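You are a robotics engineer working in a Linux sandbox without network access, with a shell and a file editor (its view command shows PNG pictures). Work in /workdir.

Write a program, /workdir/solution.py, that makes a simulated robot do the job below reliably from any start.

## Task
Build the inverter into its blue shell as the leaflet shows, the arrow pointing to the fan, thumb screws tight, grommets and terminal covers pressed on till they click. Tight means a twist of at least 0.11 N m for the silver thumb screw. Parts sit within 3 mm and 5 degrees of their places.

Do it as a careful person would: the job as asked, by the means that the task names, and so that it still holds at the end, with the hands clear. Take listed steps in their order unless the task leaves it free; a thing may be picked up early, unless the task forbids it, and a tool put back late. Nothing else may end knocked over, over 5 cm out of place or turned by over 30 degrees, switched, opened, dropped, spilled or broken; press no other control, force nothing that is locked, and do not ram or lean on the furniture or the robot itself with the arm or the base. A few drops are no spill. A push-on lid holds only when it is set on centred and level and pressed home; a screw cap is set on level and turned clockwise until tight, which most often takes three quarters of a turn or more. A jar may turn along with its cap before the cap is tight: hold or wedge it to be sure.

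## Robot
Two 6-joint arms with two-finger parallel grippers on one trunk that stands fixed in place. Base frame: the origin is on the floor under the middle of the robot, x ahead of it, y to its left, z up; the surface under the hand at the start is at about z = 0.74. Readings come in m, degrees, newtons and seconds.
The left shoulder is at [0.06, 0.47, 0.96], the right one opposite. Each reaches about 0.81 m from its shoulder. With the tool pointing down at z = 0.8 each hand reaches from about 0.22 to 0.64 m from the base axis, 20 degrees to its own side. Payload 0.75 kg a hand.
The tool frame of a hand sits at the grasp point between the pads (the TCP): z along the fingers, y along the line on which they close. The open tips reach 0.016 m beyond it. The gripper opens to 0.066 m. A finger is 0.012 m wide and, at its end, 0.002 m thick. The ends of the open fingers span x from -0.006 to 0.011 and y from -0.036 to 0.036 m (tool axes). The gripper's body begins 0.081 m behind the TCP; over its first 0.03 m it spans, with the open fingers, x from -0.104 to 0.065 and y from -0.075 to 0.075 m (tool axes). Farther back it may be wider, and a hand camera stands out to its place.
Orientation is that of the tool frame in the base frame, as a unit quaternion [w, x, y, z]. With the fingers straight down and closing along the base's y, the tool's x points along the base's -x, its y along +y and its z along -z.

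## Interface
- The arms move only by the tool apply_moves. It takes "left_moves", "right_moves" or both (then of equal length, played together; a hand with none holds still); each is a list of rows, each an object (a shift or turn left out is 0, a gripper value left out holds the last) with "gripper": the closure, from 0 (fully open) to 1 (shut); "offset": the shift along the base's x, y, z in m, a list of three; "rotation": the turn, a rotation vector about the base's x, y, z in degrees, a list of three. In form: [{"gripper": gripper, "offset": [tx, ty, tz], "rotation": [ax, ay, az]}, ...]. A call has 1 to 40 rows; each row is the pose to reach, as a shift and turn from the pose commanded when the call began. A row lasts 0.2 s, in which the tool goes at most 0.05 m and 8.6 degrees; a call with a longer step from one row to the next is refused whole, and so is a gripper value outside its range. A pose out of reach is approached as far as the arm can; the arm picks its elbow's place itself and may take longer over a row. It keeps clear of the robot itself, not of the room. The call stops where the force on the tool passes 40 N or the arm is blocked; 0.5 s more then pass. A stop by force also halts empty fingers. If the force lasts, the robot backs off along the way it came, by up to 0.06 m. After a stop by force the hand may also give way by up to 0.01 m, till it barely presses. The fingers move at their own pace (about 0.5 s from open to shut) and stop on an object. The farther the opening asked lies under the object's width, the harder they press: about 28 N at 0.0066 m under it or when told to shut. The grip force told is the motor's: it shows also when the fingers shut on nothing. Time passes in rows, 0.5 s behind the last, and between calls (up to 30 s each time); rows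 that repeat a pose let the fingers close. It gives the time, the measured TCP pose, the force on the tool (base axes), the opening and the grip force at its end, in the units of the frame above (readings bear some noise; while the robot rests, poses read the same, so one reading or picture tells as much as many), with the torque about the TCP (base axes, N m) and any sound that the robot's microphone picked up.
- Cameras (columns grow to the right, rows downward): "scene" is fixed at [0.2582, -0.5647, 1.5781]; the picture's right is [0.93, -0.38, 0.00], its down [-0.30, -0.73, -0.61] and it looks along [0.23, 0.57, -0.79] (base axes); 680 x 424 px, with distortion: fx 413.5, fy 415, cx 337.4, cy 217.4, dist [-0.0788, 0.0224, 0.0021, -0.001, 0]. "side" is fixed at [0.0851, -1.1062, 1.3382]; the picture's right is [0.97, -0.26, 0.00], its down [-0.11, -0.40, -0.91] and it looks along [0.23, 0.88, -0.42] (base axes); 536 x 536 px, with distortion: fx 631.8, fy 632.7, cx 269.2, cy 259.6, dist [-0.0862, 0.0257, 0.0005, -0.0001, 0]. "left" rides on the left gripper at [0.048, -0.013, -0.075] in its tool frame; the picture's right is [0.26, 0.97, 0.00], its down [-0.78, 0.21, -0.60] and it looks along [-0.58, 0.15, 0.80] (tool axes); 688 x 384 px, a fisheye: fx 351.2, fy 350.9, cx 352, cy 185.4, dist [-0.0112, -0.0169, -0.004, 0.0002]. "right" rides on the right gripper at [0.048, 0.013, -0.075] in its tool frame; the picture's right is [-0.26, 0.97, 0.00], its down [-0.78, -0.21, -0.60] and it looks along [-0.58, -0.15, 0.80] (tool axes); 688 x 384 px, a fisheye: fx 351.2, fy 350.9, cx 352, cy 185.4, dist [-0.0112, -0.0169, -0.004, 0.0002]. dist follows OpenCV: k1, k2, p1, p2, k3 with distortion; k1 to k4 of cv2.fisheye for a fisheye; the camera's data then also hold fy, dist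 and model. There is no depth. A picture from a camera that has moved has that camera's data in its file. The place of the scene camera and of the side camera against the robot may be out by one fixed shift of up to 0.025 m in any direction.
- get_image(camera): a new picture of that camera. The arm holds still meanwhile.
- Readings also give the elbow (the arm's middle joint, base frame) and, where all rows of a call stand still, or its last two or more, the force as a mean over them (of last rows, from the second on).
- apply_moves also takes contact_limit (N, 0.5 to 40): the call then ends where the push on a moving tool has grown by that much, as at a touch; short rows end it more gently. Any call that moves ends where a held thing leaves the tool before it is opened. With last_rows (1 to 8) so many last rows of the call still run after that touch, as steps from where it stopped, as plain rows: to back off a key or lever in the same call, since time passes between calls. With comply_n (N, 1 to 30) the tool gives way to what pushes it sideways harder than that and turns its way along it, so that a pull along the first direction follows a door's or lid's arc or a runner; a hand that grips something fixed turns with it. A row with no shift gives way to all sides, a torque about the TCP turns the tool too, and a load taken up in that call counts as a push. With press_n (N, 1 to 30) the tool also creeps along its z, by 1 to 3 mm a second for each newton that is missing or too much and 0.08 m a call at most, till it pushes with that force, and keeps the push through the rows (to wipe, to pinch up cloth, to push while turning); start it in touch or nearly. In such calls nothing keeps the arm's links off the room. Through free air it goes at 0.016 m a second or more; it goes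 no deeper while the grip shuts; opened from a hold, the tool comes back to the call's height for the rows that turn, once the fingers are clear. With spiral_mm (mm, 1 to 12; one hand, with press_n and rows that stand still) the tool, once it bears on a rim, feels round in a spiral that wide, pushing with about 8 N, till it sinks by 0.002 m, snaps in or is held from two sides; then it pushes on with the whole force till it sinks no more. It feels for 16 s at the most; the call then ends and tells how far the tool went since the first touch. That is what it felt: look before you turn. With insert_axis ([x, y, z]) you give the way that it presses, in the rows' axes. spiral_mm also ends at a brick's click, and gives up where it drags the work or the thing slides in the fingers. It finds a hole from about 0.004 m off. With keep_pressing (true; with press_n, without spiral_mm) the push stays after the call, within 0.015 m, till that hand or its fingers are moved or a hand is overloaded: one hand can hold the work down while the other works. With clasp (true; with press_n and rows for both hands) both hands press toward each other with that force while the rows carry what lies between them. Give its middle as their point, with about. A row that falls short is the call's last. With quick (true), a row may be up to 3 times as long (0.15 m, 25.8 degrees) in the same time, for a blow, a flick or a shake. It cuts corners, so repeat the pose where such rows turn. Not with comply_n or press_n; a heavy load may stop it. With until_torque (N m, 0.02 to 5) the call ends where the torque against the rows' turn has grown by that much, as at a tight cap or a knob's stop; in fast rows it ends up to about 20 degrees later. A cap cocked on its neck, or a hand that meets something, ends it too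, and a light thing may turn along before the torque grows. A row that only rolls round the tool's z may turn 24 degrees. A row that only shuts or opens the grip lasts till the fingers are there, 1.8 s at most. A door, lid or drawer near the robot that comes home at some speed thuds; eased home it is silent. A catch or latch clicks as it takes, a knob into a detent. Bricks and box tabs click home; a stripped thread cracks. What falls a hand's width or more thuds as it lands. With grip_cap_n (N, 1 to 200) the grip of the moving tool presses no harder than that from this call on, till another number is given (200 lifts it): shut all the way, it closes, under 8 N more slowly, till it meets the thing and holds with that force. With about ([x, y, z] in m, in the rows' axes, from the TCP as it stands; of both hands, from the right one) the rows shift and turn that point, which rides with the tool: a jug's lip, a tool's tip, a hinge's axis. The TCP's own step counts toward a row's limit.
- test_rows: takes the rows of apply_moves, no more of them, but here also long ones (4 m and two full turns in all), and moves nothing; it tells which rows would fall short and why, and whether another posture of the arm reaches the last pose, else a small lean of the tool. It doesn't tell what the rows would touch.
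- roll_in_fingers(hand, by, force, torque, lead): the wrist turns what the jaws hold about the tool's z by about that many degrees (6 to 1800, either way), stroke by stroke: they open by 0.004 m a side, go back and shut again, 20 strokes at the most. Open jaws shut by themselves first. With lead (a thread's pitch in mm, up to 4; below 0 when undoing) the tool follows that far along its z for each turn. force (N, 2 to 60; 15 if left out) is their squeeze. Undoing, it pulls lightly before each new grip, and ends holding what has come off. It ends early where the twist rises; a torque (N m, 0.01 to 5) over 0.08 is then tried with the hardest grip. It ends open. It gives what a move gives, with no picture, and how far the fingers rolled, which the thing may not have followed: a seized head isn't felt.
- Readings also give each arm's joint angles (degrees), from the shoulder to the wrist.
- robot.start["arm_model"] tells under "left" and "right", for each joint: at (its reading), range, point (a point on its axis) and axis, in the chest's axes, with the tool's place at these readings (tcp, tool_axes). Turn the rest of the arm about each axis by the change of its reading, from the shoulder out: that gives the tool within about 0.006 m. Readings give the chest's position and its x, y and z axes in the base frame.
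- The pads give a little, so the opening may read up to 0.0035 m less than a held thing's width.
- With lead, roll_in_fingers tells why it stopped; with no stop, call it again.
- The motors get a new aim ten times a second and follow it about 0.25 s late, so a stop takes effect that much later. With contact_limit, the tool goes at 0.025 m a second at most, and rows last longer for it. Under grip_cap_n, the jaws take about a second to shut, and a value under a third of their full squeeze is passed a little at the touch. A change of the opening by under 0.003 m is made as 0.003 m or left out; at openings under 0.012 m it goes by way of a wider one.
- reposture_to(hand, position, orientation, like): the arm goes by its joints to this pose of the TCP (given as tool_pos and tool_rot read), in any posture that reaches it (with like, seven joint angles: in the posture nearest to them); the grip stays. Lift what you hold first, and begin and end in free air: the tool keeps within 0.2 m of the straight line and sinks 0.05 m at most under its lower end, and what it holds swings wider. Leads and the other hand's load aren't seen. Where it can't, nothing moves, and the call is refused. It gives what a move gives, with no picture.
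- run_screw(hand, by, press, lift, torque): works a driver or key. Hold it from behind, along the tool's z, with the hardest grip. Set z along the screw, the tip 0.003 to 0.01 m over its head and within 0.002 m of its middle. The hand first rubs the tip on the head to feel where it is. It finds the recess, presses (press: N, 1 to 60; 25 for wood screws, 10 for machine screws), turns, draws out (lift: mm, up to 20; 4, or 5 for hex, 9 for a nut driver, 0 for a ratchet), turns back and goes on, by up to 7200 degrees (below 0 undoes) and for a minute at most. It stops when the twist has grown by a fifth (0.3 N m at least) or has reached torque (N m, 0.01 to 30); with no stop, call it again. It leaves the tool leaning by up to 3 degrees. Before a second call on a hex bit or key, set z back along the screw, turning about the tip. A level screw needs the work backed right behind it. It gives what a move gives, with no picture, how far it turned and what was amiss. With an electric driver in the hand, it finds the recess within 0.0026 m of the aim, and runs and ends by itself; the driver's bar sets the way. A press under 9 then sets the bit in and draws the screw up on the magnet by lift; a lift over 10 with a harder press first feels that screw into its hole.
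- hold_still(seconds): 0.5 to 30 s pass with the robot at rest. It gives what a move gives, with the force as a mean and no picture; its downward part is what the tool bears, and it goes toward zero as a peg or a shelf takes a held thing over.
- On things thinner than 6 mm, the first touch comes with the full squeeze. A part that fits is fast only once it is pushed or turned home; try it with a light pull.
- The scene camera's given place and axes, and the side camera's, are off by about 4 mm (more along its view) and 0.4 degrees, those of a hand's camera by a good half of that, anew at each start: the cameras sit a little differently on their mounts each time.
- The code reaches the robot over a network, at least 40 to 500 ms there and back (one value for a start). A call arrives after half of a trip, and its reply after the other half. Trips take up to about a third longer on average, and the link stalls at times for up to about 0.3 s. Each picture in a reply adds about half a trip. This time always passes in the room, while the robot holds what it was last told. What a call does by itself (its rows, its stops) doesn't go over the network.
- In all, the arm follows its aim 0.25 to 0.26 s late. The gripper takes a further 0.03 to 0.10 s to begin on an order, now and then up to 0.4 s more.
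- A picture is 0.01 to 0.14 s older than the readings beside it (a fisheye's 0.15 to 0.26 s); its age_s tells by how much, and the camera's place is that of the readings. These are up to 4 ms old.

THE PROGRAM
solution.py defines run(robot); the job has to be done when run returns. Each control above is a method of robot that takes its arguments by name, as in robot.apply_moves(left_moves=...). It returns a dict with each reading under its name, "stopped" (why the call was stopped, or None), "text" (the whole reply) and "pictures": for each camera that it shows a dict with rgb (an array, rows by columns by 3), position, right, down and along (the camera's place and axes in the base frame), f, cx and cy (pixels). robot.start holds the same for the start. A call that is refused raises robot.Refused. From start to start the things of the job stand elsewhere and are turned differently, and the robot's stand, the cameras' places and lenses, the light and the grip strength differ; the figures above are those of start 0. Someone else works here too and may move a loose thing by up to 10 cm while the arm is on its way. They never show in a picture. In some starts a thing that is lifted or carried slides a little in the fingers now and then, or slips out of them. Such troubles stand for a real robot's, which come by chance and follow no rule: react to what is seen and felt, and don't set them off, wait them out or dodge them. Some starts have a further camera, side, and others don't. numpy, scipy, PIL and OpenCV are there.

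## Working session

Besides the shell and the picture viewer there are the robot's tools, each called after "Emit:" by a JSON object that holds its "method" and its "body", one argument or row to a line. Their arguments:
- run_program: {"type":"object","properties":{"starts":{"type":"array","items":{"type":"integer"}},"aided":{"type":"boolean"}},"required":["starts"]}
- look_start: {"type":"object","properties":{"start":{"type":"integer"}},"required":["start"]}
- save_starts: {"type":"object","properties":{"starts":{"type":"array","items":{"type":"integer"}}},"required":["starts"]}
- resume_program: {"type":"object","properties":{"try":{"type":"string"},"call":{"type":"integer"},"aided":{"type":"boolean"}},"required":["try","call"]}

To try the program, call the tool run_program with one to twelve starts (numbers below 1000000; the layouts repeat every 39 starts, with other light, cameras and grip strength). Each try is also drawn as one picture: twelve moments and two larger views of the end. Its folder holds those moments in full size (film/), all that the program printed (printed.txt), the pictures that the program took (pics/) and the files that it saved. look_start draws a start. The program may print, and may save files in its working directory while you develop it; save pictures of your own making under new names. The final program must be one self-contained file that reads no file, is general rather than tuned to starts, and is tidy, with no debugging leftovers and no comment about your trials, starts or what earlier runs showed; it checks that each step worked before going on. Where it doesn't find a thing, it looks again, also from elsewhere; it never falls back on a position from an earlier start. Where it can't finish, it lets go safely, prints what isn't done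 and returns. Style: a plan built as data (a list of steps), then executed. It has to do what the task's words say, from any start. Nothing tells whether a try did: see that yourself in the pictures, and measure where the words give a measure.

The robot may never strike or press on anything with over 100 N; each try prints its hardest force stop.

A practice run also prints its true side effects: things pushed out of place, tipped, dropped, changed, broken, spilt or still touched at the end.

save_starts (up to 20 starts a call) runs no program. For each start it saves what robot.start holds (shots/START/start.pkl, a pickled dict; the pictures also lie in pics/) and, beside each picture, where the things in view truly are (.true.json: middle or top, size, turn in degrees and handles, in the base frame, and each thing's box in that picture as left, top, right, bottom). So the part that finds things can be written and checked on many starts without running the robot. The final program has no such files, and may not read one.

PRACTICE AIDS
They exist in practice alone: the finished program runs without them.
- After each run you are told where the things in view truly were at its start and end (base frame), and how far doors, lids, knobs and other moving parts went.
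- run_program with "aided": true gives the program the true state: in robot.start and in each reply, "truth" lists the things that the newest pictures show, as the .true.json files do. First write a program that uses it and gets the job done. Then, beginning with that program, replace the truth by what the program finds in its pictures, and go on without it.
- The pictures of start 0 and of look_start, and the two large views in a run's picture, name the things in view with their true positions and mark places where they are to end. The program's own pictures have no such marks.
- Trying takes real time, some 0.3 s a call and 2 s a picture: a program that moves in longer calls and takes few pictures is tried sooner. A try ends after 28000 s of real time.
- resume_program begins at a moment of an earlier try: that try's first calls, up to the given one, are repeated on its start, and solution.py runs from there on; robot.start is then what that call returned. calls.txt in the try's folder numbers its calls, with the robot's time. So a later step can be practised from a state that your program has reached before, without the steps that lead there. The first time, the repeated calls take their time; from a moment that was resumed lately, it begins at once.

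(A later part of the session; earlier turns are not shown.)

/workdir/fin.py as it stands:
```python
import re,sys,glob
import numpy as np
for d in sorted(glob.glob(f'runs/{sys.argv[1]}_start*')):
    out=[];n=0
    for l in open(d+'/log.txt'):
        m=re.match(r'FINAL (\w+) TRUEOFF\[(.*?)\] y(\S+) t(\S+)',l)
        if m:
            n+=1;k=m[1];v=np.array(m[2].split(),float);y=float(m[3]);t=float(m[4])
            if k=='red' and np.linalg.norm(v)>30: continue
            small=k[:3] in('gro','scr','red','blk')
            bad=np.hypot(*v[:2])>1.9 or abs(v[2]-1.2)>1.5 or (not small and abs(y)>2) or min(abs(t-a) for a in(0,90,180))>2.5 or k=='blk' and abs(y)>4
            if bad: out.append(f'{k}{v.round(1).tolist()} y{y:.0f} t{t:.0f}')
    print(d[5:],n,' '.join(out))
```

Emit:
{"method": "run_program", "body": {
  "starts": [285,297,299,300,301,304,307,309,328,330,331,334],
  "aided": true
}}

```text
start 285: the program ran to its end; ended at 2470 s after 1328 calls; force stops 0; side effects: none; picture: runs/060_start285/film.png
truly, at the start (base frame, m): blue lower shell middle [0.41, -0.03, 0.769], turned -90.0 degrees; pale green insulating liner middle [0.425, 0.245, 0.758], turned -90.0 degrees; tested circuit board middle [0.27, 0.278, 0.764], turned 16.0 degrees; pink thermal pad middle [0.496, 0.244, 0.752], turned -94.0 degrees; blue finned upper shell middle [0.28, -0.358, 0.761], turned 101.0 degrees; black fan end middle [0.47, -0.248, 0.771], turned -180.0 degrees; black outlet end middle [0.47, -0.32, 0.77], turned 0.0 degrees; black rubber grommet middle [0.577, -0.033, 0.749], turned 151.0 degrees; silver thumb screw middle [0.484, 0.118, 0.747], turned -162.0 degrees; black rubber grommet middle [0.389, -0.236, 0.749], turned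 -135.0 degrees; silver thumb screw middle [0.281, 0.123, 0.747], turned -76.0 degrees; black rubber grommet middle [0.521, 0.015, 0.749], turned 97.0 degrees; silver thumb screw middle [0.364, -0.185, 0.747], turned 161.0 degrees; black rubber grommet middle [0.29, -0.044, 0.749], turned 158.0 degrees; silver thumb screw middle [0.521, 0.077, 0.747], turned 161.0 degrees; black terminal cover middle [0.654, -0.254, 0.749], turned -30.0 degrees
truly, at the end (base frame, m): blue lower shell middle [0.393, -0.04, 0.769], turned 96.0 degrees; pale green insulating liner middle [0.394, -0.041, 0.745], turned -84.0 degrees; tested circuit board middle [0.393, -0.04, 0.771], turned -174.0 degrees; pink thermal pad middle [0.366, -0.065, 0.797], turned -84.0 degrees; blue finned upper shell middle [0.393, -0.04, 0.791], turned -84.0 degrees; black fan end middle [0.406, -0.157, 0.771], turned 6.0 degrees; black outlet end middle [0.381, 0.065, 0.77], turned -174.0 degrees; black rubber grommet middle [0.341, -0.117, 0.749], turned 113.0 degrees; silver thumb screw middle [0.367, -0.145, 0.803], turned -59.0 degrees; black rubber grommet middle [0.325, 0.022, 0.75], turned 141.0 degrees; silver thumb screw middle [0.42, 0.064, 0.803], turned 34.0 degrees; black rubber grommet middle [0.462, -0.103, 0.75], turned -5.0 degrees; silver thumb screw middle [0.442, -0.137, 0.803], turned -53.0 degrees; black rubber grommet middle [0.446, 0.036, 0.75], turned 170.0 degrees; silver thumb screw middle [0.345, 0.056, 0.803], turned 37.0 degrees; black terminal cover middle [0.381, -0.172, 0.786], turned -167.0 degrees

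start 297: the program ran to its end; ended at 3017 s after 1651 calls; force stops 1, the hardest at 40 N; side effects: none; picture: runs/060_start297/film.png
truly, at the start (base frame, m): blue lower shell middle [0.43, 0.047, 0.769], turned -95.0 degrees; pale green insulating liner middle [0.425, 0.345, 0.758], turned -90.0 degrees; tested circuit board middle [0.286, 0.373, 0.764], turned -87.0 degrees; pink thermal pad middle [0.485, 0.345, 0.745], turned -92.0 degrees; blue finned upper shell middle [0.324, -0.28, 0.761], turned 99.0 degrees; black fan end middle [0.47, -0.148, 0.771], turned -180.0 degrees; black outlet end middle [0.47, -0.22, 0.77], turned 0.0 degrees; black rubber grommet middle [0.315, 0.113, 0.749], turned 63.0 degrees; silver thumb screw middle [0.315, -0.013, 0.747], turned -39.0 degrees; black rubber grommet middle [0.55, 0.022, 0.749], turned -72.0 degrees; silver thumb screw middle [0.356, 0.209, 0.747], turned -168.0 degrees; black rubber grommet middle [0.28, 0.248, 0.749], turned 143.0 degrees; silver thumb screw middle [0.371, -0.115, 0.747], turned 148.0 degrees; black rubber grommet middle [0.209, 0.092, 0.749], turned 6.0 degrees; silver thumb screw middle [0.302, 0.285, 0.747], turned 155.0 degrees; black terminal cover middle [0.508, -0.314, 0.749], turned -49.0 degrees
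truly, at the end (base frame, m): blue lower shell middle [0.371, 0.045, 0.769], turned 90.0 degrees; pale green insulating liner middle [0.372, 0.046, 0.745], turned -90.0 degrees; tested circuit board middle [0.371, 0.046, 0.771], turned 180.0 degrees; pink thermal pad middle [0.342, 0.024, 0.797], turned 89.0 degrees; blue finned upper shell middle [0.37, 0.045, 0.791], turned -90.0 degrees; black fan end middle [0.371, -0.072, 0.771], turned 0.0 degrees; black outlet end middle [0.371, 0.151, 0.77], turned 180.0 degrees; black rubber grommet middle [0.432, -0.025, 0.75], turned -28.0 degrees; silver thumb screw middle [0.408, -0.056, 0.803], turned 107.0 degrees; black rubber grommet middle [0.31, 0.116, 0.75], turned 153.0 degrees; silver thumb screw middle [0.333, 0.146, 0.803], turned -13.0 degrees; black rubber grommet middle [0.31, -0.024, 0.75], turned -136.0 degrees; silver thumb screw middle [0.333, -0.056, 0.803], turned -47.0 degrees; silver thumb screw middle [0.408, 0.146, 0.803], turned 62.0 degrees; black terminal cover middle [0.343, -0.085, 0.785], turned 179.0 degrees; red terminal cover middle [0.397, -0.086, 0.785], turned 0.0 degrees

start 299: the program ran to its end; ended at 2566 s after 1359 calls; force stops 0; side effects: none; picture: runs/060_start299/film.png
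truly, at the start (base frame, m): blue lower shell middle [0.444, 0.123, 0.769], turned 80.0 degrees; pale green insulating liner middle [0.475, 0.395, 0.758], turned -90.0 degrees; tested circuit board middle [0.362, 0.389, 0.764], turned -4.0 degrees; pink thermal pad middle [0.541, 0.396, 0.745], turned -93.0 degrees; blue finned upper shell middle [0.35, -0.175, 0.761], turned -90.0 degrees; black fan end middle [0.52, -0.098, 0.771], turned -180.0 degrees; black outlet end middle [0.52, -0.17, 0.77], turned 0.0 degrees; black rubber grommet middle [0.256, 0.311, 0.749], turned -90.0 degrees; silver thumb screw middle [0.276, -0.109, 0.747], turned 30.0 degrees; black rubber grommet middle [0.544, 0.294, 0.749], turned -16.0 degrees; silver thumb screw middle [0.605, 0.198, 0.747], turned 57.0 degrees; black rubber grommet middle [0.263, 0.101, 0.749], turned -173.0 degrees; silver thumb screw middle [0.503, -0.249, 0.747], turned -24.0 degrees; black rubber grommet middle [0.426, -0.088, 0.749], turned -42.0 degrees; silver thumb screw middle [0.623, 0.04, 0.747], turned 84.0 degrees; black terminal cover middle [0.602, -0.056, 0.749], turned -69.0 degrees
truly, at the end (base frame, m): blue lower shell middle [0.48, 0.119, 0.769], turned 14.0 degrees; pale green insulating liner middle [0.48, 0.119, 0.745], turned -166.0 degrees; tested circuit board middle [0.48, 0.119, 0.771], turned 104.0 degrees; pink thermal pad middle [0.451, 0.142, 0.797], turned -166.0 degrees; blue finned upper shell middle [0.479, 0.118, 0.791], turned -166.0 degrees; black fan end middle [0.366, 0.09, 0.771], turned -76.0 degrees; black outlet end middle [0.582, 0.144, 0.77], turned 104.0 degrees; black rubber grommet middle [0.397, 0.161, 0.751], turned -92.0 degrees; silver thumb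 screw middle [0.587, 0.106, 0.803], turned -22.0 degrees; black rubber grommet middle [0.562, 0.076, 0.751], turned -2.0 degrees; silver thumb screw middle [0.39, 0.058, 0.803], turned -110.0 degrees; black rubber grommet middle [0.533, 0.194, 0.751], turned -158.0 degrees; silver thumb screw middle [0.373, 0.131, 0.803], turned -119.0 degrees; black rubber grommet middle [0.426, 0.043, 0.75], turned -63.0 degrees; silver thumb screw middle [0.569, 0.179, 0.803], turned -59.0 degrees; black terminal cover middle [0.347, 0.114, 0.786], turned 103.0 degrees

start 300: the program ran to its end; ended at 2928 s after 1411 calls; force stops 0; side effects: none; picture: runs/060_start300/film.png
truly, at the start (base frame, m): blue lower shell middle [0.388, -0.063, 0.769], turned 91.0 degrees; pale green insulating liner middle [0.425, 0.245, 0.758], turned -90.0 degrees; tested circuit board middle [0.298, 0.236, 0.764], turned -19.0 degrees; pink thermal pad middle [0.49, 0.241, 0.745], turned -88.0 degrees; blue finned upper shell middle [0.343, -0.472, 0.761], turned 93.0 degrees; black fan end middle [0.47, -0.249, 0.771], turned 180.0 degrees; black outlet end middle [0.47, -0.32, 0.77], turned 0.0 degrees; black rubber grommet middle [0.54, -0.044, 0.749], turned 99.0 degrees; silver thumb screw middle [0.323, 0.105, 0.747], turned 103.0 degrees; black rubber grommet middle [0.537, 0.005, 0.749], turned -156.0 degrees; silver thumb screw middle [0.258, -0.213, 0.747], turned -85.0 degrees; black rubber grommet middle [0.218, 0.037, 0.749], turned 100.0 degrees; silver thumb screw middle [0.402, 0.094, 0.747], turned -140.0 degrees; black rubber grommet middle [0.21, -0.059, 0.749], turned -29.0 degrees; silver thumb screw middle [0.354, -0.299, 0.747], turned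 -62.0 degrees; black terminal cover middle [0.659, -0.304, 0.749], turned 76.0 degrees
truly, at the end (base frame, m): blue lower shell middle [0.372, -0.036, 0.769], turned 100.0 degrees; pale green insulating liner middle [0.372, -0.037, 0.745], turned 100.0 degrees; tested circuit board middle [0.372, -0.036, 0.771], turned -170.0 degrees; pink thermal pad middle [0.347, -0.063, 0.797], turned -80.0 degrees; blue finned upper shell middle [0.372, -0.036, 0.791], turned 100.0 degrees; black fan end middle [0.394, -0.151, 0.771], turned 10.0 degrees; black outlet end middle [0.353, 0.068, 0.77], turned -170.0 degrees; black rubber grommet middle [0.445, -0.094, 0.749], turned -147.0 degrees; silver thumb screw middle [0.391, 0.07, 0.803], turned 151.0 degrees; black rubber grommet middle [0.42, 0.043, 0.75], turned -101.0 degrees; silver thumb screw middle [0.427, -0.129, 0.803], turned -59.0 degrees; black rubber grommet middle [0.3, 0.022, 0.75], turned -95.0 degrees; silver thumb screw middle [0.317, 0.056, 0.803], turned 7.0 degrees; black rubber grommet middle [0.325, -0.116, 0.75], turned 163.0 degrees; silver thumb screw middle [0.354, -0.143, 0.803], turned -63.0 degrees; black terminal cover middle [0.369, -0.169, 0.786], turned -62.0 degrees

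start 301: the program ran to its end; ended at 2672 s after 1332 calls; force stops 0; side effects: none; picture: runs/060_start301/film.png
truly, at the start (base frame, m): blue lower shell middle [0.415, 0.039, 0.769], turned -97.0 degrees; pale green insulating liner middle [0.425, 0.345, 0.758], turned -90.0 degrees; tested circuit board middle [0.295, 0.365, 0.764], turned -156.0 degrees; pink thermal pad middle [0.514, 0.348, 0.758], turned -86.0 degrees; blue finned upper shell middle [0.325, -0.274, 0.761], turned 85.0 degrees; black fan end middle [0.47, -0.149, 0.771], turned 180.0 degrees; black outlet end middle [0.47, -0.22, 0.77], turned 0.0 degrees; black rubber grommet middle [0.504, 0.201, 0.749], turned 79.0 degrees; silver thumb screw middle [0.547, 0.16, 0.747], turned -50.0 degrees; black rubber grommet middle [0.562, 0.025, 0.749], turned -112.0 degrees; silver thumb screw middle [0.222, -0.009, 0.747], turned 92.0 degrees; black rubber grommet middle [0.507, 0.25, 0.749], turned -149.0 degrees; silver thumb screw middle [0.579, 0.11, 0.747], turned -163.0 degrees; black rubber grommet middle [0.377, -0.112, 0.749], turned 12.0 degrees; silver thumb screw middle [0.282, -0.123, 0.747], turned 102.0 degrees; black terminal cover middle [0.557, -0.265, 0.749], turned -114.0 degrees
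truly, at the end (base frame, m): blue lower shell middle [0.393, 0.043, 0.769], turned 104.0 degrees; pale green insulating liner middle [0.394, 0.043, 0.745], turned -76.0 degrees; tested circuit board middle [0.393, 0.043, 0.771], turned -166.0 degrees; pink thermal pad middle [0.37, 0.014, 0.797], turned -75.0 degrees; blue finned upper shell middle [0.393, 0.044, 0.791], turned -76.0 degrees; black fan end middle [0.423, -0.07, 0.771], turned 15.0 degrees; black outlet end middle [0.367, 0.146, 0.77], turned -166.0 degrees; black rubber grommet middle [0.47, -0.009, 0.75], turned 1.0 degrees; silver thumb screw middle [0.404, 0.15, 0.803], turned 57.0 degrees; black rubber grommet middle [0.317, 0.096, 0.75], turned -57.0 degrees; silver thumb screw middle [0.455, -0.045, 0.803], turned -69.0 degrees; black rubber grommet middle [0.352, -0.04, 0.75], turned 133.0 degrees; silver thumb screw middle [0.332, 0.132, 0.803], turned -157.0 degrees; black rubber grommet middle [0.435, 0.126, 0.75], turned -80.0 degrees; silver thumb screw middle [0.382, -0.064, 0.803], turned -36.0 degrees; black terminal cover middle [0.4, -0.089, 0.785], turned -165.0 degrees

start 304: the program ran to its end; ended at 2706 s after 1269 calls; force stops 0; side effects: none; picture: runs/060_start304/film.png
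truly, at the start (base frame, m): blue lower shell middle [0.456, 0.003, 0.769], turned -89.0 degrees; pale green insulating liner middle [0.475, 0.295, 0.758], turned -90.0 degrees; tested circuit board middle [0.341, 0.39, 0.764], turned -31.0 degrees; pink thermal pad middle [0.557, 0.298, 0.758], turned -91.0 degrees; blue finned upper shell middle [0.295, -0.361, 0.761], turned 96.0 degrees; black fan end middle [0.52, -0.199, 0.771], turned 180.0 degrees; black outlet end middle [0.52, -0.27, 0.77], turned 0.0 degrees; black rubber grommet middle [0.354, -0.049, 0.749], turned -62.0 degrees; silver thumb screw middle [0.381, 0.227, 0.747], turned 92.0 degrees; black rubber grommet middle [0.558, 0.151, 0.749], turned -7.0 degrees; silver thumb screw middle [0.281, -0.103, 0.747], turned -139.0 degrees; black rubber grommet middle [0.579, -0.062, 0.749], turned 113.0 degrees; silver thumb screw middle [0.584, -0.122, 0.747], turned -173.0 degrees; black rubber grommet middle [0.285, -0.06, 0.749], turned -94.0 degrees; silver thumb screw middle [0.516, -0.382, 0.747], turned 68.0 degrees; black terminal cover middle [0.437, -0.219, 0.749], turned 29.0 degrees
truly, at the end (base frame, m): blue lower shell middle [0.412, 0.012, 0.769], turned 92.0 degrees; pale green insulating liner middle [0.411, 0.011, 0.745], turned -88.0 degrees; tested circuit board middle [0.411, 0.011, 0.771], turned -178.0 degrees; pink thermal pad middle [0.383, -0.011, 0.797], turned 91.0 degrees; blue finned upper shell middle [0.412, 0.011, 0.791], turned -88.0 degrees; black fan end middle [0.415, -0.105, 0.771], turned 2.0 degrees; black outlet end middle [0.408, 0.117, 0.77], turned -178.0 degrees; black rubber grommet middle [0.471, 0.083, 0.75], turned -1.0 degrees; silver thumb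 screw middle [0.446, 0.114, 0.803], turned 30.0 degrees; black rubber grommet middle [0.353, -0.06, 0.75], turned -106.0 degrees; silver thumb screw middle [0.371, 0.112, 0.803], turned 5.0 degrees; black rubber grommet middle [0.349, 0.08, 0.75], turned 16.0 degrees; silver thumb screw middle [0.452, -0.088, 0.803], turned 121.0 degrees; black rubber grommet middle [0.475, -0.057, 0.75], turned -99.0 degrees; silver thumb screw middle [0.377, -0.09, 0.803], turned 111.0 degrees; black terminal cover middle [0.388, -0.119, 0.786], turned -179.0 degrees

start 307: the program ran to its end; ended at 2446 s after 1306 calls; force stops 0; side effects: none; picture: runs/060_start307/film.png
truly, at the start (base frame, m): blue lower shell middle [0.519, 0.043, 0.769], turned -93.0 degrees; pale green insulating liner middle [0.525, 0.295, 0.758], turned -90.0 degrees; tested circuit board middle [0.42, 0.407, 0.764], turned -174.0 degrees; pink thermal pad middle [0.591, 0.293, 0.745], turned -86.0 degrees; blue finned upper shell middle [0.383, -0.321, 0.761], turned -95.0 degrees; black fan end middle [0.57, -0.199, 0.771], turned 180.0 degrees; black outlet end middle [0.57, -0.27, 0.77], turned 0.0 degrees; black rubber grommet middle [0.401, -0.068, 0.749], turned -173.0 degrees; silver thumb screw middle [0.38, 0.267, 0.747], turned -65.0 degrees; black rubber grommet middle [0.363, 0.195, 0.749], turned 113.0 degrees; silver thumb screw middle [0.403, 0.106, 0.747], turned 4.0 degrees; black rubber grommet middle [0.409, 0.206, 0.749], turned -14.0 degrees; silver thumb screw middle [0.544, -0.389, 0.747], turned -74.0 degrees; black rubber grommet middle [0.634, -0.137, 0.749], turned 98.0 degrees; silver thumb screw middle [0.453, -0.16, 0.747], turned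 94.0 degrees; black terminal cover middle [0.777, -0.331, 0.749], turned 78.0 degrees
truly, at the end (base frame, m): blue lower shell middle [0.459, 0.001, 0.769], turned 92.0 degrees; pale green insulating liner middle [0.46, 0.004, 0.749], turned -90.0 degrees; tested circuit board middle [0.46, 0.001, 0.775], turned -178.0 degrees; pink thermal pad middle [0.591, 0.293, 0.745], turned -86.0 degrees; blue finned upper shell middle [0.383, -0.321, 0.761], turned -95.0 degrees; black fan end middle [0.57, -0.199, 0.771], turned 180.0 degrees; black outlet end middle [0.57, -0.27, 0.77], turned 0.0 degrees; black rubber grommet middle [0.396, 0.069, 0.749], turned 80.0 degrees; silver thumb screw middle [0.38, 0.267, 0.747], turned -65.0 degrees; black rubber grommet middle [0.518, 0.073, 0.75], turned 19.0 degrees; silver thumb screw middle [0.321, -0.018, 0.747], turned -89.0 degrees; black rubber grommet middle [0.522, -0.067, 0.75], turned -103.0 degrees; silver thumb screw middle [0.463, -0.442, 0.747], turned -130.0 degrees; black rubber grommet middle [0.4, -0.071, 0.751], turned 107.0 degrees; silver thumb screw middle [0.453, -0.16, 0.747], turned 94.0 degrees; black terminal cover middle [0.777, -0.331, 0.749], turned 78.0 degrees
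FAILED circuit board the circuit board has left the fingers
(host.seat) @ seat), np.inf, host, step.entry, None, seat)
                                                         ~~~^^^^^^^^^^^
  File "solution.py", line 63, in inv
    return pose(-T[:3, :3].T @ T[:3, 3], T[:3, :3].T)
                 ~^^^^^^^^
TypeError: 'NoneType' object is not subscriptable

start 309: the program ran to its end; ended at 2704 s after 1421 calls; force stops 0; side effects: none; picture: runs/060_start309/film.png
truly, at the start (base frame, m): blue lower shell middle [0.46, 0.12, 0.769], turned -90.0 degrees; pale green insulating liner middle [0.475, 0.395, 0.758], turned -90.0 degrees; tested circuit board middle [0.32, 0.434, 0.764], turned 164.0 degrees; pink thermal pad middle [0.543, 0.395, 0.751], turned -86.0 degrees; blue finned upper shell middle [0.398, -0.219, 0.761], turned 87.0 degrees; black fan end middle [0.52, -0.098, 0.771], turned -180.0 degrees; black outlet end middle [0.52, -0.17, 0.77], turned 0.0 degrees; black rubber grommet middle [0.492, 0.277, 0.749], turned 134.0 degrees; silver thumb screw middle [0.378, -0.038, 0.747], turned 85.0 degrees; black rubber grommet middle [0.359, 0.089, 0.749], turned 42.0 degrees; silver thumb screw middle [0.32, -0.061, 0.747], turned -98.0 degrees; black rubber grommet middle [0.611, 0.115, 0.749], turned 38.0 degrees; silver thumb screw middle [0.564, 0.053, 0.747], turned 164.0 degrees; black rubber grommet middle [0.412, 0.297, 0.749], turned -57.0 degrees; silver thumb screw middle [0.362, 0.267, 0.747], turned -110.0 degrees; black terminal cover middle [0.68, -0.222, 0.749], turned 148.0 degrees
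truly, at the end (base frame, m): blue lower shell middle [0.399, 0.043, 0.769], turned 86.0 degrees; pale green insulating liner middle [0.399, 0.043, 0.745], turned -94.0 degrees; tested circuit board middle [0.399, 0.043, 0.771], turned 176.0 degrees; pink thermal pad middle [0.368, 0.022, 0.797], turned 87.0 degrees; blue finned upper shell middle [0.399, 0.043, 0.791], turned 86.0 degrees; black fan end middle [0.391, -0.075, 0.771], turned -4.0 degrees; black outlet end middle [0.406, 0.148, 0.77], turned 176.0 degrees; black rubber grommet middle [0.455, -0.031, 0.75], turned 40.0 degrees; silver thumb screw middle [0.43, -0.061, 0.803], turned 163.0 degrees; black rubber grommet middle [0.334, -0.023, 0.75], turned -51.0 degrees; silver thumb screw middle [0.444, 0.141, 0.803], turned 88.0 degrees; black rubber grommet middle [0.343, 0.117, 0.75], turned 43.0 degrees; silver thumb screw middle [0.355, -0.055, 0.803], turned -53.0 degrees; silver thumb screw middle [0.369, 0.146, 0.803], turned -21.0 degrees; black terminal cover middle [0.363, -0.086, 0.785], turned -4.0 degrees; red terminal cover middle [0.417, -0.09, 0.785], turned -4.0 degrees

start 328: the program ran to its end; ended at 2797 s after 1467 calls; force stops 0; side effects: none; picture: runs/060_start328/film.png
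truly, at the start (base frame, m): blue lower shell middle [0.41, -0.03, 0.769], turned -90.0 degrees; pale green insulating liner middle [0.425, 0.245, 0.758], turned -90.0 degrees; tested circuit board middle [0.275, 0.313, 0.764], turned -38.0 degrees; pink thermal pad middle [0.5, 0.247, 0.753], turned -90.0 degrees; blue finned upper shell middle [0.274, -0.387, 0.761], turned -72.0 degrees; black fan end middle [0.47, -0.249, 0.771], turned 180.0 degrees; black outlet end middle [0.47, -0.32, 0.77], turned 0.0 degrees; black rubber grommet middle [0.529, -0.078, 0.749], turned 137.0 degrees; silver thumb screw middle [0.51, -0.157, 0.747], turned -133.0 degrees; black rubber grommet middle [0.525, 0.09, 0.749], turned 57.0 degrees; silver thumb screw middle [0.568, -0.032, 0.747], turned -25.0 degrees; black rubber grommet middle [0.287, 0.136, 0.749], turned 109.0 degrees; silver thumb screw middle [0.349, -0.196, 0.747], turned 41.0 degrees; black rubber grommet middle [0.198, -0.155, 0.749], turned 80.0 degrees; silver thumb screw middle [0.299, 0.188, 0.747], turned -32.0 degrees; black terminal cover middle [0.384, -0.238, 0.749], turned 132.0 degrees
truly, at the end (base frame, m): blue lower shell middle [0.378, -0.042, 0.769], turned 99.0 degrees; pale green insulating liner middle [0.378, -0.043, 0.745], turned -82.0 degrees; tested circuit board middle [0.378, -0.043, 0.771], turned -171.0 degrees; pink thermal pad middle [0.351, -0.069, 0.797], turned -82.0 degrees; blue finned upper shell middle [0.378, -0.042, 0.791], turned -81.0 degrees; black fan end middle [0.396, -0.158, 0.771], turned 9.0 degrees; black outlet end middle [0.362, 0.062, 0.77], turned -171.0 degrees; black rubber grommet middle [0.307, 0.018, 0.75], turned -63.0 degrees; silver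 thumb screw middle [0.356, -0.148, 0.803], turned -30.0 degrees; black rubber grommet middle [0.428, 0.036, 0.75], turned 114.0 degrees; silver thumb screw middle [0.4, 0.063, 0.803], turned -167.0 degrees; black rubber grommet middle [0.449, -0.102, 0.75], turned -153.0 degrees; silver thumb screw middle [0.43, -0.136, 0.803], turned -53.0 degrees; black rubber grommet middle [0.328, -0.121, 0.75], turned 83.0 degrees; silver thumb screw middle [0.326, 0.052, 0.803], turned -32.0 degrees; black terminal cover middle [0.371, -0.174, 0.786], turned 0.0 degrees

start 330: the program ran to its end; ended at 2300 s after 1237 calls; force stops 0; side effects: none; picture: runs/060_start330/film.png
truly, at the start (base frame, m): blue lower shell middle [0.49, 0.008, 0.769], turned -98.0 degrees; pale green insulating liner middle [0.425, 0.245, 0.758], turned -90.0 degrees; tested circuit board middle [0.257, 0.232, 0.764], turned 9.0 degrees; pink thermal pad middle [0.508, 0.246, 0.758], turned -86.0 degrees; blue finned upper shell middle [0.326, -0.417, 0.761], turned 79.0 degrees; black fan end middle [0.47, -0.248, 0.771], turned -180.0 degrees; black outlet end middle [0.47, -0.32, 0.77], turned 0.0 degrees; black rubber grommet middle [0.307, -0.017, 0.749], turned -72.0 degrees; silver thumb screw middle [0.344, -0.216, 0.747], turned -54.0 degrees; black rubber grommet middle [0.335, -0.167, 0.749], turned 46.0 degrees; silver thumb screw middle [0.219, -0.284, 0.747], turned -154.0 degrees; black rubber grommet middle [0.343, 0.197, 0.749], turned -62.0 degrees; silver thumb screw middle [0.254, -0.233, 0.747], turned -65.0 degrees; black rubber grommet middle [0.332, 0.034, 0.749], turned -12.0 degrees; silver thumb screw middle [0.402, -0.384, 0.747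], turned 36.0 degrees; black terminal cover middle [0.567, -0.199, 0.749], turned -163.0 degrees
truly, at the end (base frame, m): blue lower shell middle [0.391, -0.048, 0.769], turned 116.0 degrees; pale green insulating liner middle [0.391, -0.047, 0.745], turned 116.0 degrees; tested circuit board middle [0.391, -0.048, 0.771], turned -154.0 degrees; pink thermal pad middle [0.373, -0.08, 0.797], turned -64.0 degrees; blue finned upper shell middle [0.391, -0.048, 0.791], turned 116.0 degrees; black fan end middle [0.443, -0.153, 0.771], turned 26.0 degrees; black outlet end middle [0.344, 0.047, 0.77], turned -154.0 degrees; black rubber grommet middle [0.415, 0.042, 0.75], turned 13.0 degrees; silver thumb screw middle [0.469, -0.122, 0.803], turned -80.0 degrees; black rubber grommet middle [0.305, -0.012, 0.75], turned 146.0 degrees; silver thumb screw middle [0.38, 0.059, 0.803], turned 163.0 degrees; black rubber grommet middle [0.367, -0.138, 0.75], turned 54.0 degrees; silver thumb screw middle [0.313, 0.026, 0.803], turned -164.0 degrees; black rubber grommet middle [0.476, -0.084, 0.75], turned -78.0 degrees; silver thumb screw middle [0.401, -0.155, 0.803], turned 85.0 degrees; black terminal cover middle [0.424, -0.176, 0.786], turned 27.0 degrees

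start 331: the program ran to its end; ended at 2699 s after 1366 calls; force stops 1, the hardest at 41 N; side effects: none; picture: runs/060_start331/film.png
truly, at the start (base frame, m): blue lower shell middle [0.4, 0.122, 0.769], turned 87.0 degrees; pale green insulating liner middle [0.425, 0.395, 0.758], turned -90.0 degrees; tested circuit board middle [0.26, 0.408, 0.764], turned 3.0 degrees; pink thermal pad middle [0.495, 0.398, 0.751], turned -86.0 degrees; blue finned upper shell middle [0.24, -0.248, 0.761], turned 88.0 degrees; black fan end middle [0.47, -0.098, 0.771], turned -180.0 degrees; black outlet end middle [0.47, -0.17, 0.77], turned 0.0 degrees; black rubber grommet middle [0.215, -0.082, 0.749], turned -18.0 degrees; silver thumb screw middle [0.594, 0.294, 0.747], turned 104.0 degrees; black rubber grommet middle [0.55, 0.188, 0.749], turned -64.0 degrees; silver thumb screw middle [0.255, -0.098, 0.747], turned -140.0 degrees; black rubber grommet middle [0.538, 0.098, 0.749], turned 66.0 degrees; silver thumb screw middle [0.331, -0.061, 0.747], turned 9.0 degrees; black rubber grommet middle [0.359, 0.29, 0.749], turned -107.0 degrees; silver thumb screw middle [0.291, 0.025, 0.747], turned -123.0 degrees; black terminal cover middle [0.417, -0.284, 0.749], turned -12.0 degrees
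truly, at the end (base frame, m): blue lower shell middle [0.378, 0.162, 0.769], turned 99.0 degrees; pale green insulating liner middle [0.378, 0.162, 0.745], turned 99.0 degrees; tested circuit board middle [0.378, 0.162, 0.771], turned -171.0 degrees; pink thermal pad middle [0.353, 0.136, 0.797], turned -81.0 degrees; blue finned upper shell middle [0.379, 0.163, 0.791], turned -81.0 degrees; black fan end middle [0.397, 0.047, 0.771], turned 9.0 degrees; black outlet end middle [0.362, 0.267, 0.77], turned -171.0 degrees; black rubber grommet middle [0.449, 0.103, 0.751], turned 30.0 degrees; silver thumb screw middle [0.431, 0.068, 0.803], turned -156.0 degrees; black rubber grommet middle [0.329, 0.084, 0.75], turned 92.0 degrees; silver thumb screw middle [0.357, 0.057, 0.803], turned -5.0 degrees; black rubber grommet middle [0.427, 0.241, 0.75], turned 87.0 degrees; silver thumb screw middle [0.325, 0.256, 0.803], turned -133.0 degrees; black rubber grommet middle [0.307, 0.222, 0.75], turned -7.0 degrees; silver thumb screw middle [0.399, 0.268, 0.803], turned -139.0 degrees; black terminal cover middle [0.372, 0.03, 0.786], turned -173.0 degrees

start 334: the program ran to its end; ended at 2940 s after 1454 calls; force stops 0; side effects: none; picture: runs/060_start334/film.png
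truly, at the start (base frame, m): blue lower shell middle [0.485, 0.052, 0.769], turned -133.0 degrees; pale green insulating liner middle [0.475, 0.295, 0.758], turned -90.0 degrees; tested circuit board middle [0.354, 0.369, 0.764], turned -1.0 degrees; pink thermal pad middle [0.539, 0.291, 0.745], turned -94.0 degrees; blue finned upper shell middle [0.312, -0.266, 0.761], turned 83.0 degrees; black fan end middle [0.52, -0.199, 0.771], turned 180.0 degrees; black outlet end middle [0.52, -0.27, 0.77], turned 0.0 degrees; black rubber grommet middle [0.266, -0.097, 0.749], turned -88.0 degrees; silver thumb screw middle [0.244, -0.004, 0.747], turned -9.0 degrees; black rubber grommet middle [0.353, 0.213, 0.749], turned -99.0 degrees; silver thumb screw middle [0.516, -0.127, 0.747], turned 85.0 degrees; black rubber grommet middle [0.28, 0.174, 0.749], turned 106.0 degrees; silver thumb screw middle [0.418, -0.235, 0.747], turned 41.0 degrees; black rubber grommet middle [0.268, 0.13, 0.749], turned 125.0 degrees; silver thumb screw middle [0.453, -0.311, 0.747], turned 95.0 degrees; black terminal cover middle [0.585, -0.411, 0.749], turned 153.0 degrees
truly, at the end (base frame, m): blue lower shell middle [0.405, -0.002, 0.769], turned 90.0 degrees; pale green insulating liner middle [0.406, -0.001, 0.745], turned -90.0 degrees; tested circuit board middle [0.405, -0.001, 0.771], turned 180.0 degrees; pink thermal pad middle [0.376, -0.023, 0.797], turned 89.0 degrees; blue finned upper shell middle [0.406, -0.002, 0.791], turned -90.0 degrees; black fan end middle [0.405, -0.119, 0.771], turned 0.0 degrees; black outlet end middle [0.406, 0.104, 0.77], turned 180.0 degrees; black rubber grommet middle [0.344, -0.072, 0.75], turned -27.0 degrees; silver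 thumb screw middle [0.443, 0.099, 0.803], turned 157.0 degrees; black rubber grommet middle [0.344, 0.068, 0.75], turned -13.0 degrees; silver thumb screw middle [0.368, 0.099, 0.803], turned -140.0 degrees; black rubber grommet middle [0.466, -0.072, 0.75], turned 15.0 degrees; silver thumb screw middle [0.442, -0.103, 0.803], turned 128.0 degrees; black rubber grommet middle [0.466, 0.068, 0.75], turned 34.0 degrees; silver thumb screw middle [0.367, -0.103, 0.803], turned 73.0 degrees; black terminal cover middle [0.378, -0.131, 0.786], turned -2.0 degrees
```

```bash
cd /workdir && for r in runs/060_start*/; do echo "== $r $(grep -c TROUBLE $r/log.txt)"; grep -E "TROUBLE|FAILED" $r/log.txt | cut -c12-110 | sort | uniq -c; done; grep -n "STEP\|TROUBLE" runs/060_start307/log.txt | cut -c1-150
```

```text
== runs/060_start285/ 5
      1 ('the hole for the thumb screw is not to be seen',) @ aim < work_in < stand_screw < carry_out < run
      2 ('the left hand was stopped in row 11 (left hand): the torque grew by the amount asked; the command
      2 ('the right hand was stopped in row 12 (right hand): the torque grew by the amount asked; the comma
== runs/060_start297/ 8
      1 ("a place is out of the left arm's reach",) @ reach < rub < rub < sink < work_in < insert < slide_i
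      1 ('the left hand was stopped in row 1 (left hand): the force on the tool passed its limit at 40 N (t
      1 ('the left hand was stopped in row 12 (left hand): the torque grew by the amount asked; the command
      1 ('the left hand was stopped in row 13 (left hand): the torque grew by the amount asked; the command
      1 ('the outlet end does not go in',) @ work_in < insert < slide_in < carry_out < run < <module> < _ru
      1 ('the outlet end has been moved',) @ observe < look_at < locate_case < carry_out < run
      1 ('the right hand was stopped in row 11 (right hand): the torque grew by the amount asked; the comma
      1 ('the right hand was stopped in row 12 (right hand): the torque grew by the amount asked; the comma
== runs/060_start299/ 5
      1 ('the left hand was stopped in row 11 (left hand): the held thing left the tool; the commanded pose
      1 ('the left hand was stopped in row 11 (left hand): the torque grew by the amount asked; the command
      2 ('the left hand was stopped in row 12 (left hand): the torque grew by the amount asked; the command
      1 ('the right hand was stopped in row 11 (right hand): the torque grew by the amount asked; the comma
== runs/060_start300/ 4
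      2 ('the left hand was stopped in row 13 (left hand): the torque grew by the amount asked; the command
      1 ('the right hand was stopped in row 12 (right hand): the torque grew by the amount asked; the comma
      1 ('the right hand was stopped in row 13 (right hand): the torque grew by the amount asked; the comma
== runs/060_start301/ 5
      1 ('the left hand was stopped in row 11 (left hand): the torque grew by the amount asked; the command
      1 ('the left hand was stopped in row 13 (left hand): the torque grew by the amount asked; the command
      1 ('the right hand was stopped in row 10 (right hand): the torque grew by the amount asked; the comma
      2 ('the right hand was stopped in row 12 (right hand): the torque grew by the amount asked; the comma
== runs/060_start304/ 4
      1 ('the left hand was stopped in row 11 (left hand): the torque grew by the amount asked; the command
      1 ('the left hand was stopped in row 13 (left hand): the torque grew by the amount asked; the command
      2 ('the right hand was stopped in row 13 (right hand): the torque grew by the amount asked; the comma
== runs/060_start307/ 11
     11 ('the circuit board has left the fingers',) @ check_load < look < sink < work_in < insert < set_in 
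      1 uit board the circuit board has left the fingers
== runs/060_start309/ 5
      1 ('the left hand was stopped in row 12 (left hand): the torque grew by the amount asked; the command
      1 ('the left hand was stopped in row 15 (left hand): the torque grew by the amount asked; the command
      1 ('the right hand was stopped in row 12 (right hand): the torque grew by the amount asked; the comma
      1 ('the right hand was stopped in row 13 (right hand): the torque grew by the amount asked; the comma
      1 ('the thumb screw is nowhere to be seen',) @ put_down < shift_part < fetch < carry_out < run < <mod
== runs/060_start328/ 6
      1 ('the left hand was stopped in row 13 (left hand): the torque grew by the amount asked; the command
      1 ('the left hand was stopped in row 14 (left hand): the torque grew by the amount asked; the command
      2 ('the right hand was stopped in row 11 (right hand): the torque grew by the amount asked; the comma
      1 ('the right hand was stopped in row 2 (right hand): the torque grew by the amount asked; the comman
      1 ('the right hand was stopped in row 4 (right hand): the held thing left the tool; the commanded pos
== runs/060_start330/ 6
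      1 ('the left hand was stopped in row 13 (left hand): the torque grew by the amount asked; the command
      1 ('the left hand was stopped in row 14 (left hand): the torque grew by the amount asked; the command
      1 ('the lower shell has been moved',) @ observe < look_at < locate_case < slide < stand_case
      1 ('the right hand was stopped in row 13 (right hand): the torque grew by the amount asked; the comma
      1 ('the right hand was stopped in row 14 (right hand): the torque grew by the amount asked; the comma
      1 ('the thumb screw is not where it was',) @ sight < close_in < pick < shift_part < fetch < carry_out
== runs/060_start331/ 5
      1 ('the left hand was stopped in row 11 (left hand): the torque grew by the amount asked; the command
      3 ('the left hand was stopped in row 12 (left hand): the torque grew by the amount asked; the command
      1 ('the left hand was stopped in row 7 (left hand): the force on the tool passed its limit at 41 N (t
== runs/060_start334/ 5
      2 ('the left hand was stopped in row 13 (left hand): the torque grew by the amount asked; the command
      1 ('the right hand was stopped in row 12 (right hand): the torque grew by the amount asked; the comma
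      1 ('the right hand was stopped in row 15 (right hand): the torque grew by the amount asked; the comma
      1 ('the thumb screw lies otherwise than it seemed',) @ close_in < pick < shift_part < set_aside < <ge
377:STEP grommet 998
400:STEP liner 1064
431:   TROUBLE ('the circuit board has left the fingers',) @ check_load < look < sink < work_in < insert < set_in < carry_out < run
477:   TROUBLE ('the circuit board has left the fingers',) @ check_load < look < sink < work_in < insert < set_in < carry_out < run
538:   TROUBLE ('the circuit board has left the fingers',) @ check_load < look < sink < work_in < insert < set_in < carry_out < run
584:   TROUBLE ('the circuit board has left the fingers',) @ check_load < look < sink < work_in < insert < set_in < carry_out < run
630:   TROUBLE ('the circuit board has left the fingers',) @ check_load < look < sink < work_in < insert < set_in < carry_out < run
676:   TROUBLE ('the circuit board has left the fingers',) @ check_load < look < sink < work_in < insert < set_in < carry_out < run
722:   TROUBLE ('the circuit board has left the fingers',) @ check_load < look < sink < work_in < insert < set_in < carry_out < run
768:   TROUBLE ('the circuit board has left the fingers',) @ check_load < look < sink < work_in < insert < set_in < carry_out < run
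816:   TROUBLE ('the circuit board has left the fingers',) @ check_load < look < sink < work_in < insert < set_in < carry_out < run
878:   TROUBLE ('the circuit board has left the fingers',) @ check_load < look < sink < work_in < insert < set_in < carry_out < run
924:   TROUBLE ('the circuit board has left the fingers',) @ check_load < look < sink < work_in < insert < set_in < carry_out < run
926:STEP circuit board 2396
```

```bash
cd /workdir && for r in runs/060_start*/; do python fin.py $(basename $r) 2>&1 | cut -c1-330; done; cat ln.sh see.py
```

```text
#!/bin/bash
# ln.sh RUN_startS from to : terse log by line numbers
sed -n "$2,$3p" runs/$1/log.txt | grep -v "${V:-^ o\|^ s \|CHECKP\|plan$\|  match\|  fit\|  search}" | sed -E 's/ +/ /g; s/\[ /[/g; s/\. / /g; s/\.\]/]/g; s/ c=[0-9]+ cpu=[0-9]+//; s/== t=/@/; s/ < (carry_out|run|<module>).*//; s/: the force on the tool.*one//; s/; the commanded pose is now the measured one//; s/\.0 t/ t/g; s/the thumb screw//; s/-0 /0 /g; s/TRUEOFF/TO/' | cut -c1-${W:-170} | grep -v "${X:-^$}"
"""see.py RUN n n n ... [z=scale] [c=x0,y0,x1,y1] [b] -> v/see.png"""
from dev import *
a=sys.argv[2:]; opt=dict(x.split('=') for x in a if '=' in x); z=float(opt.get('z',1)); ims=[]; run=sys.argv[1]
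for x in a:
    if ':' in x: run,x=x.split(':')
    if not x.isdigit(): continue
    v=ob(run,int(x)); im=drawn(v,z,'b' in a)
    if 'c' in opt: x0,y0,x1,y1=[int(float(c)*z) for c in opt['c'].split(',')]; im=np.ascontiguousarray(im[y0:y1,x0:x1])
    cv2.putText(im,f'{v.n} {v.note[:24]}',(4,14),0,.45,(255,255,255),1); ims.append(im)
k=max(1,min(len(ims),1500//ims[0].shape[1])); ims+=[ims[0]*0]*(-len(ims)%k); cv2.imwrite('v/see.png',np.vstack([np.hstack(ims[i:i+k]) for i in range(0,len(ims),k)]))
```

```bash
cd /workdir && W=190 V='^ s \|CHECKP\|plan$\|  match\|  fit\|  search' ./ln.sh 060_start307 377 480; cat fin.py; python fin.py 060
```

```text
STEP grommet 998
@998 take liner[529 295 758] y90 t1 left tilt 0 w 0.8 q [21.5 38.2 89.8 2.2 52.8 -65.3]
 o160 l liner:0.95/1.3 low:0.79/0.9 stand:0.97/1.5 pad:0.90/1.5 scr0:0.67/0.8 gro1:0.66/1.0 | 
 o161 l liner:0.91/0.1 low:0.72/0.4 stand:0.74/0.1 pad:0.73/0.2 scr0:0.62/0.2 gro1:0.71/0.3 | 
 shut 0.0 [0.6 0 0.4 0 0.1 0.3] liner[529 295 758] y90 t0 true[525 295 758] y-90 t0
 o162 l liner:0.88/1.1 strip:0.95/0.2 stand:0.92/0.3 pad:0.75/0.4 scr0:0.68/0.2 | 
 inhand 0.0 [-0.8 0.2 -1.4 0.6 -0.3 -0.4]
@1021 bring liner to seat [457.2 61 743.3] q [45.9 56.4 54.6 7.1 74 -41.7]
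 o163 l low:0.93/0.5 strip:0.74/0.7 | liner:0.00(92) scr1:0.39(66)
 o164 l low:0.99/0.3 strip:0.87/0.2 scr1:0.50/0.2 gro1:0.80/0.4 | liner:0.03(92)
 o165 l liner:0.44/5.2 low:0.76/0.2 strip:0.77/0.2 scr1:0.80/0.2 gro1:0.85/0.2 | 
 entered 0.008 [2.8 1.3 3.1 1.5 -1.6 0.1] F [3.1 -2.6 -2.3] gap 0.0
 release [-0.6 0.5 -2.4 0 -0.1 -0.4] F [1.2 0.3 -1.1] gap 0.0
 o166 l low:0.68/0.4 strip:0.92/0.8 up:0.55/1.6 scr2:0.56/1.2 gro3:0.73/0.3 | liner:0.37(123)
 o167 l liner:0.52/0.6 low:0.83/0.3 strip:0.95/0.5 board:0.27/0.6 stand:1.00/0.8 fan:0.74/0.6 scr1:0.70/0.6 scr2:0.81/0.4 gro1:0.69/0.5 gro2:0.67/0.5 gro3:0.80/0.5 | gro0:0.22(94)
 o168 l liner:0.47/1.8 low:0.84/1.4 strip:0.60/0.2 board:0.47/0.3 stand:0.71/0.3 fan:0.39/0.1 gro1:0.73/1.5 gro2:0.61/1.4 gro3:0.78/1.4 | scr1:0.35(133) scr2:0.31(134) gro0:0.28(94)
 result liner True [0.1 -1.4 0.1 -0.1 -0.1 -0.5] TO[9 -1 4.5] y0 t3
STEP liner 1064
@1064 take board[424 408 765] y96 t0 left tilt 15 w 43.7 q [14.9 19 125.5 -12 23.7 -143 ]
 o169 l board:0.37/0.4 low:0.65/0.7 stand:0.71/0.4 | 
 o170 l board:0.42/0.2 low:0.91/0.6 stand:0.93/0.3 | 
 shut 43.4 [-0.1 -0.8 -0.4 -0.2 -0.2 0 ] board[424 408 765] y96 t0 true[420 407 764] y-174 t0
 o171 l board:0.57/0.1 low:0.82/0.3 stand:0.72/0.4 | 
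 inhand 43.4 [0.3 -0.1 0.4 -0.4 -0.3 0.2]
@1083 bring board to seat [457 61.3 747.2] q [50.3 52.2 59.1 -10.6 61.4 -120.4]
 o172 l board:0.58/0.0 low:0.84/1.0 up:0.76/2.8 rack:0.98/2.3 fan:0.79/2.1 scr2:0.85/1.9 gro3:0.80/1.1 | 
 o173 l board:0.61/0.0 low:0.89/0.2 strip:0.95/0.4 up:0.91/0.6 rack:0.76/0.5 fan:0.88/0.4 scr1:0.88/0.5 scr2:0.71/0.4 gro3:0.75/0.4 | 
 o174 l board:0.61/0.0 low:0.85/0.4 strip:0.91/0.4 up:0.91/0.7 rack:0.74/0.8 fan:0.92/0.8 scr1:0.77/0.4 scr2:0.65/0.6 gro3:0.80/0.5 | 
 entered 0.023 [0.3 1.5 20 1 0.2 0.2] F [0.5 0.7 -2.3] gap 43.4
 o175 l board:0.59/0.0 low:0.74/0.3 strip:0.98/0.6 up:0.92/1.0 rack:0.71/0.7 scr1:0.87/0.7 scr2:0.64/0.6 gro3:0.75/0.3 | 
 sunk True [0.4 -1.2 8.3 -0.3 -0.3 -0.2] F [10.6 -13.5 1.5] gap 43.4
 o176 l board:0.58/0.0 low:0.73/0.3 strip:0.98/0.5 up:0.89/1.2 rack:0.94/1.0 scr1:0.82/0.6 scr2:0.62/0.8 gro3:0.72/0.5 | 
 o177 l board:0.61/0.8 low:0.79/0.2 strip:0.98/0.3 up:0.92/0.3 rack:0.72/0.3 scr1:0.83/0.2 scr2:0.70/0.3 gro3:0.75/0.2 | 
 entered 0.003 [-1.3 -1.2 5.3 -0.6 -0.5 -0.5] F [-1.1 0.7 5.2] gap 43.6
 rub 2 from 6.3 [0.7 -0.7 2.3 -0.2 -0.2 -0.2] F [5.1 -7.5 13.8] gap 44.0
 o178 l board:0.57/2.5 low:0.84/0.3 strip:0.98/0.1 up:0.95/0.4 rack:0.71/0.5 scr1:0.82/0.1 scr2:0.66/0.3 gro3:0.73/0.3 | 
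 rub 3.5 from 4.9 [-0.1 -0.6 2.7 -0.3 0 -0.2] F [0.4 -1.3 12.7] gap 44.8
 o179 l board:0.55/2.4 low:0.78/0.2 strip:0.98/0.1 up:0.95/0.1 rack:0.73/0.2 scr1:0.89/0.2 scr2:0.73/0.1 gro3:0.74/0.2 | 
 rub 5 from 4.8 [-1.2 -1.3 2 -0.7 0.2 -0.3] F [8.3 -10.8 15.9] gap 45.7
 o180 l board:0.53/2.8 low:0.82/0.2 strip:0.99/0.2 up:0.89/0.6 rack:0.74/0.5 fan:0.79/0.5 scr1:0.96/0.3 scr2:0.67/0.4 gro3:0.72/0.3 | 
 TROUBLE ('the circuit board has left the fingers',) @ check_load < look < sink < work_in < insert < set_in
 o181 l low:0.75/1.5 strip:0.99/1.3 gro0:0.56/1.4 gro1:0.84/1.8 gro2:0.71/1.4 gro3:0.79/1.8 | 
 located low[457 60 770] y90 t0 -> low[457 60 770] y90 t0 true[453 60 769] y90 t0
@1160 seek board
 o182 l low:0.78/0.5 strip:0.97/0.7 scr0:0.53/0.9 scr1:0.57/0.8 gro1:0.83/0.6 gro2:0.67/0.7 gro3:0.77/0.6 | gro0:0.48(101)
@1163 inspect circuit board [457.5 61.6 769 ] 0.0045
 o183 l low:0.77/0.6 strip:0.97/0.6 scr0:0.52/0.6 scr1:0.61/0.7 gro3:0.80/0.6 | gro0:0.50(100) gro1:0.12(16)
 o184 l low:0.84/0.4 strip:0.91/0.2 scr2:0.64/0.4 gro1:0.78/0.6 gro2:0.82/0.4 gro3:0.84/0.5 | 
 -> board[458 59 776] y90 t3 true[454 58 775] y-180 t3
 sought board[458 59 776] y90 t3 true[454 58 775] y-180 t3
@1170 take board[458 59 776] y90 t3 left tilt -30 w 43.7 q [54.8 50.2 66.3 -31.6 54 75.9]
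 o185 l board:0.62/0.8 low:0.77/0.8 stand:0.90/0.9 rack:0.93/0.6 fan:0.70/0.6 gro1:1.00/0.8 gro2:1.00/0.8 gro3:0.69/0.7 | 
 o186 l board:0.61/0.7 low:0.78/0.7 stand:0.96/1.1 rack:0.93/0.5 fan:0.70/0.5 gro2:0.71/0.8 | 
 shut 43.4 [0.4 0.3 -1.1 0.2 0 -0.3] board[458 59 776] y90 t3 true[454 58 775] y-180 t3
 o187 l board:0.54/0.3 low:0.70/0.3 stand:0.90/0.9 rack:0.94/0.3 fan:0.90/0.3 | gro3:0.00(25)
 inhand 43.4 [0 0.1 1.3 0.2 0 0.1]
@1191 bring board to seat [457 60.6 747 ] q [54 48.6 70.4 -31.3 49.2 77.6]
 o188 l board:0.51/0.1 low:0.84/0.3 stand:0.62/0.1 rack:0.88/1.1 fan:0.76/0.9 | 
 o189 l board:0.53/0.0 low:0.81/0.2 stand:0.87/0.6 rack:0.87/1.2 fan:0.85/1.1 | 
 o190 l board:0.53/0.0 low:0.80/0.1 stand:0.94/1.1 rack:0.92/1.2 fan:0.89/1.1 | 
 entered 0.023 [0 0.1 22.3 0.3 0.2 -0.2] F [-5.1 8.4 -4 ] gap 43.4
 o191 l board:0.51/0.0 low:0.79/0.3 stand:0.94/0.5 rack:0.93/0.6 fan:0.90/0.5 | 
 sunk True [-1.2 -0.4 10.2 -0.2 0.2 -0.1] F [0 0.4 -4.5] gap 43.4
 o192 l board:0.52/0.0 low:0.70/0.2 stand:0.94/0.7 rack:0.96/0.4 fan:0.71/0.3 | gro2:0.00(15)
 o193 l board:0.50/0.4 low:0.77/0.4 stand:0.96/1.0 rack:0.89/0.7 fan:0.83/0.6 | 
 entered 0.003 [-1 -1.3 4.5 -0.2 -1 -1 ] F [-2.8 3.7 2.9] gap 43.4
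 rub 2 from 6.8 [0.8 -1.1 3.1 -0.2 -0.5 -0.5] F [-3.3 4.6 8.8] gap 43.7
 o194 l board:0.46/2.1 low:0.80/1.1 stand:0.93/0.3 rack:0.96/0.2 fan:0.81/0.2 | 
 rub 3.5 from 4.7 [-1.8 -0.7 2.2 -0.3 -0.2 -0.7] F [-1 0.9 13.3] gap 44.4
 o195 l board:0.48/2.4 low:0.67/0.2 stand:1.00/0.1 rack:0.92/0.2 fan:0.97/0.2 | 
 rub 5 from 4.5 [-1.8 -0.2 2.3 -0.3 -0.4 -0.9] F [3.5 -8.1 14.9] gap 45.2
 o196 l board:0.43/2.2 low:0.69/0.2 stand:1.00/0.5 rack:0.92/0.3 fan:0.92/0.2 | 
 TROUBLE ('the circuit board has left the fingers',) @ check_load < look < sink < work_in < insert < set_in
 o197 l low:0.80/0.2 strip:0.96/0.3 stand:0.99/0.4 gro0:0.93/0.3 gro1:0.80/0.2 gro2:0.81/0.4 gro3:0.81/0.1 | 
 located low[458 60 770] y91 t0 -> low[458 60 770] y90 t0 true[454 59 769] y91 t0
@1269 seek board
import re,sys,glob
import numpy as np
for d in sorted(glob.glob(f'runs/{sys.argv[1]}_start*')):
    out=[];n=0
    for l in open(d+'/log.txt'):
        m=re.match(r'FINAL (\w+) TRUEOFF\[(.*?)\] y(\S+) t(\S+)',l)
        if m:
            n+=1;k=m[1];v=np.array(m[2].split(),float);y=float(m[3]);t=float(m[4])
            if k=='red' and np.linalg.norm(v)>30: continue
            small=k[:3] in('gro','scr','red','blk')
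            bad=np.hypot(*v[:2])>1.9 or abs(v[2]-1.2)>1.5 or (not small and abs(y)>2) or min(abs(t-a) for a in(0,90,180))>2.5 or k=='blk' and abs(y)>4
            if bad: out.append(f'{k}{v.round(1).tolist()} y{y:.0f} t{t:.0f}')
    print(d[5:],n,' '.join(out))
060_start285 16 blk[0.9, -1.4, 1.6] y7 t88
060_start297 16 
060_start299 16 gro1[-0.4, -0.2, 2.8] y-16 t0 gro2[-0.4, -1.0, 2.8] y8 t0 gro3[-0.8, -0.6, 2.8] y-16 t0
060_start300 16 blk[0.4, -1.1, 1.6] y18 t88
060_start301 16 blk[1.1, -2.0, 0.6] y1 t89
060_start304 16 
060_start307 0 
060_start309 16 
060_start328 16 blk[1.6, 0.5, 1.6] y-9 t88
060_start330 16 
060_start331 16 gro2[0.6, 0.1, 2.8] y21 t0
060_start334 16 blk[1.9, -0.1, 1.6] y-2 t88
```

```bash
cd /workdir && python see.py 060_start307 162 163 164 165 166 167 168 171 z=1.05
```

```text
(no output)
```

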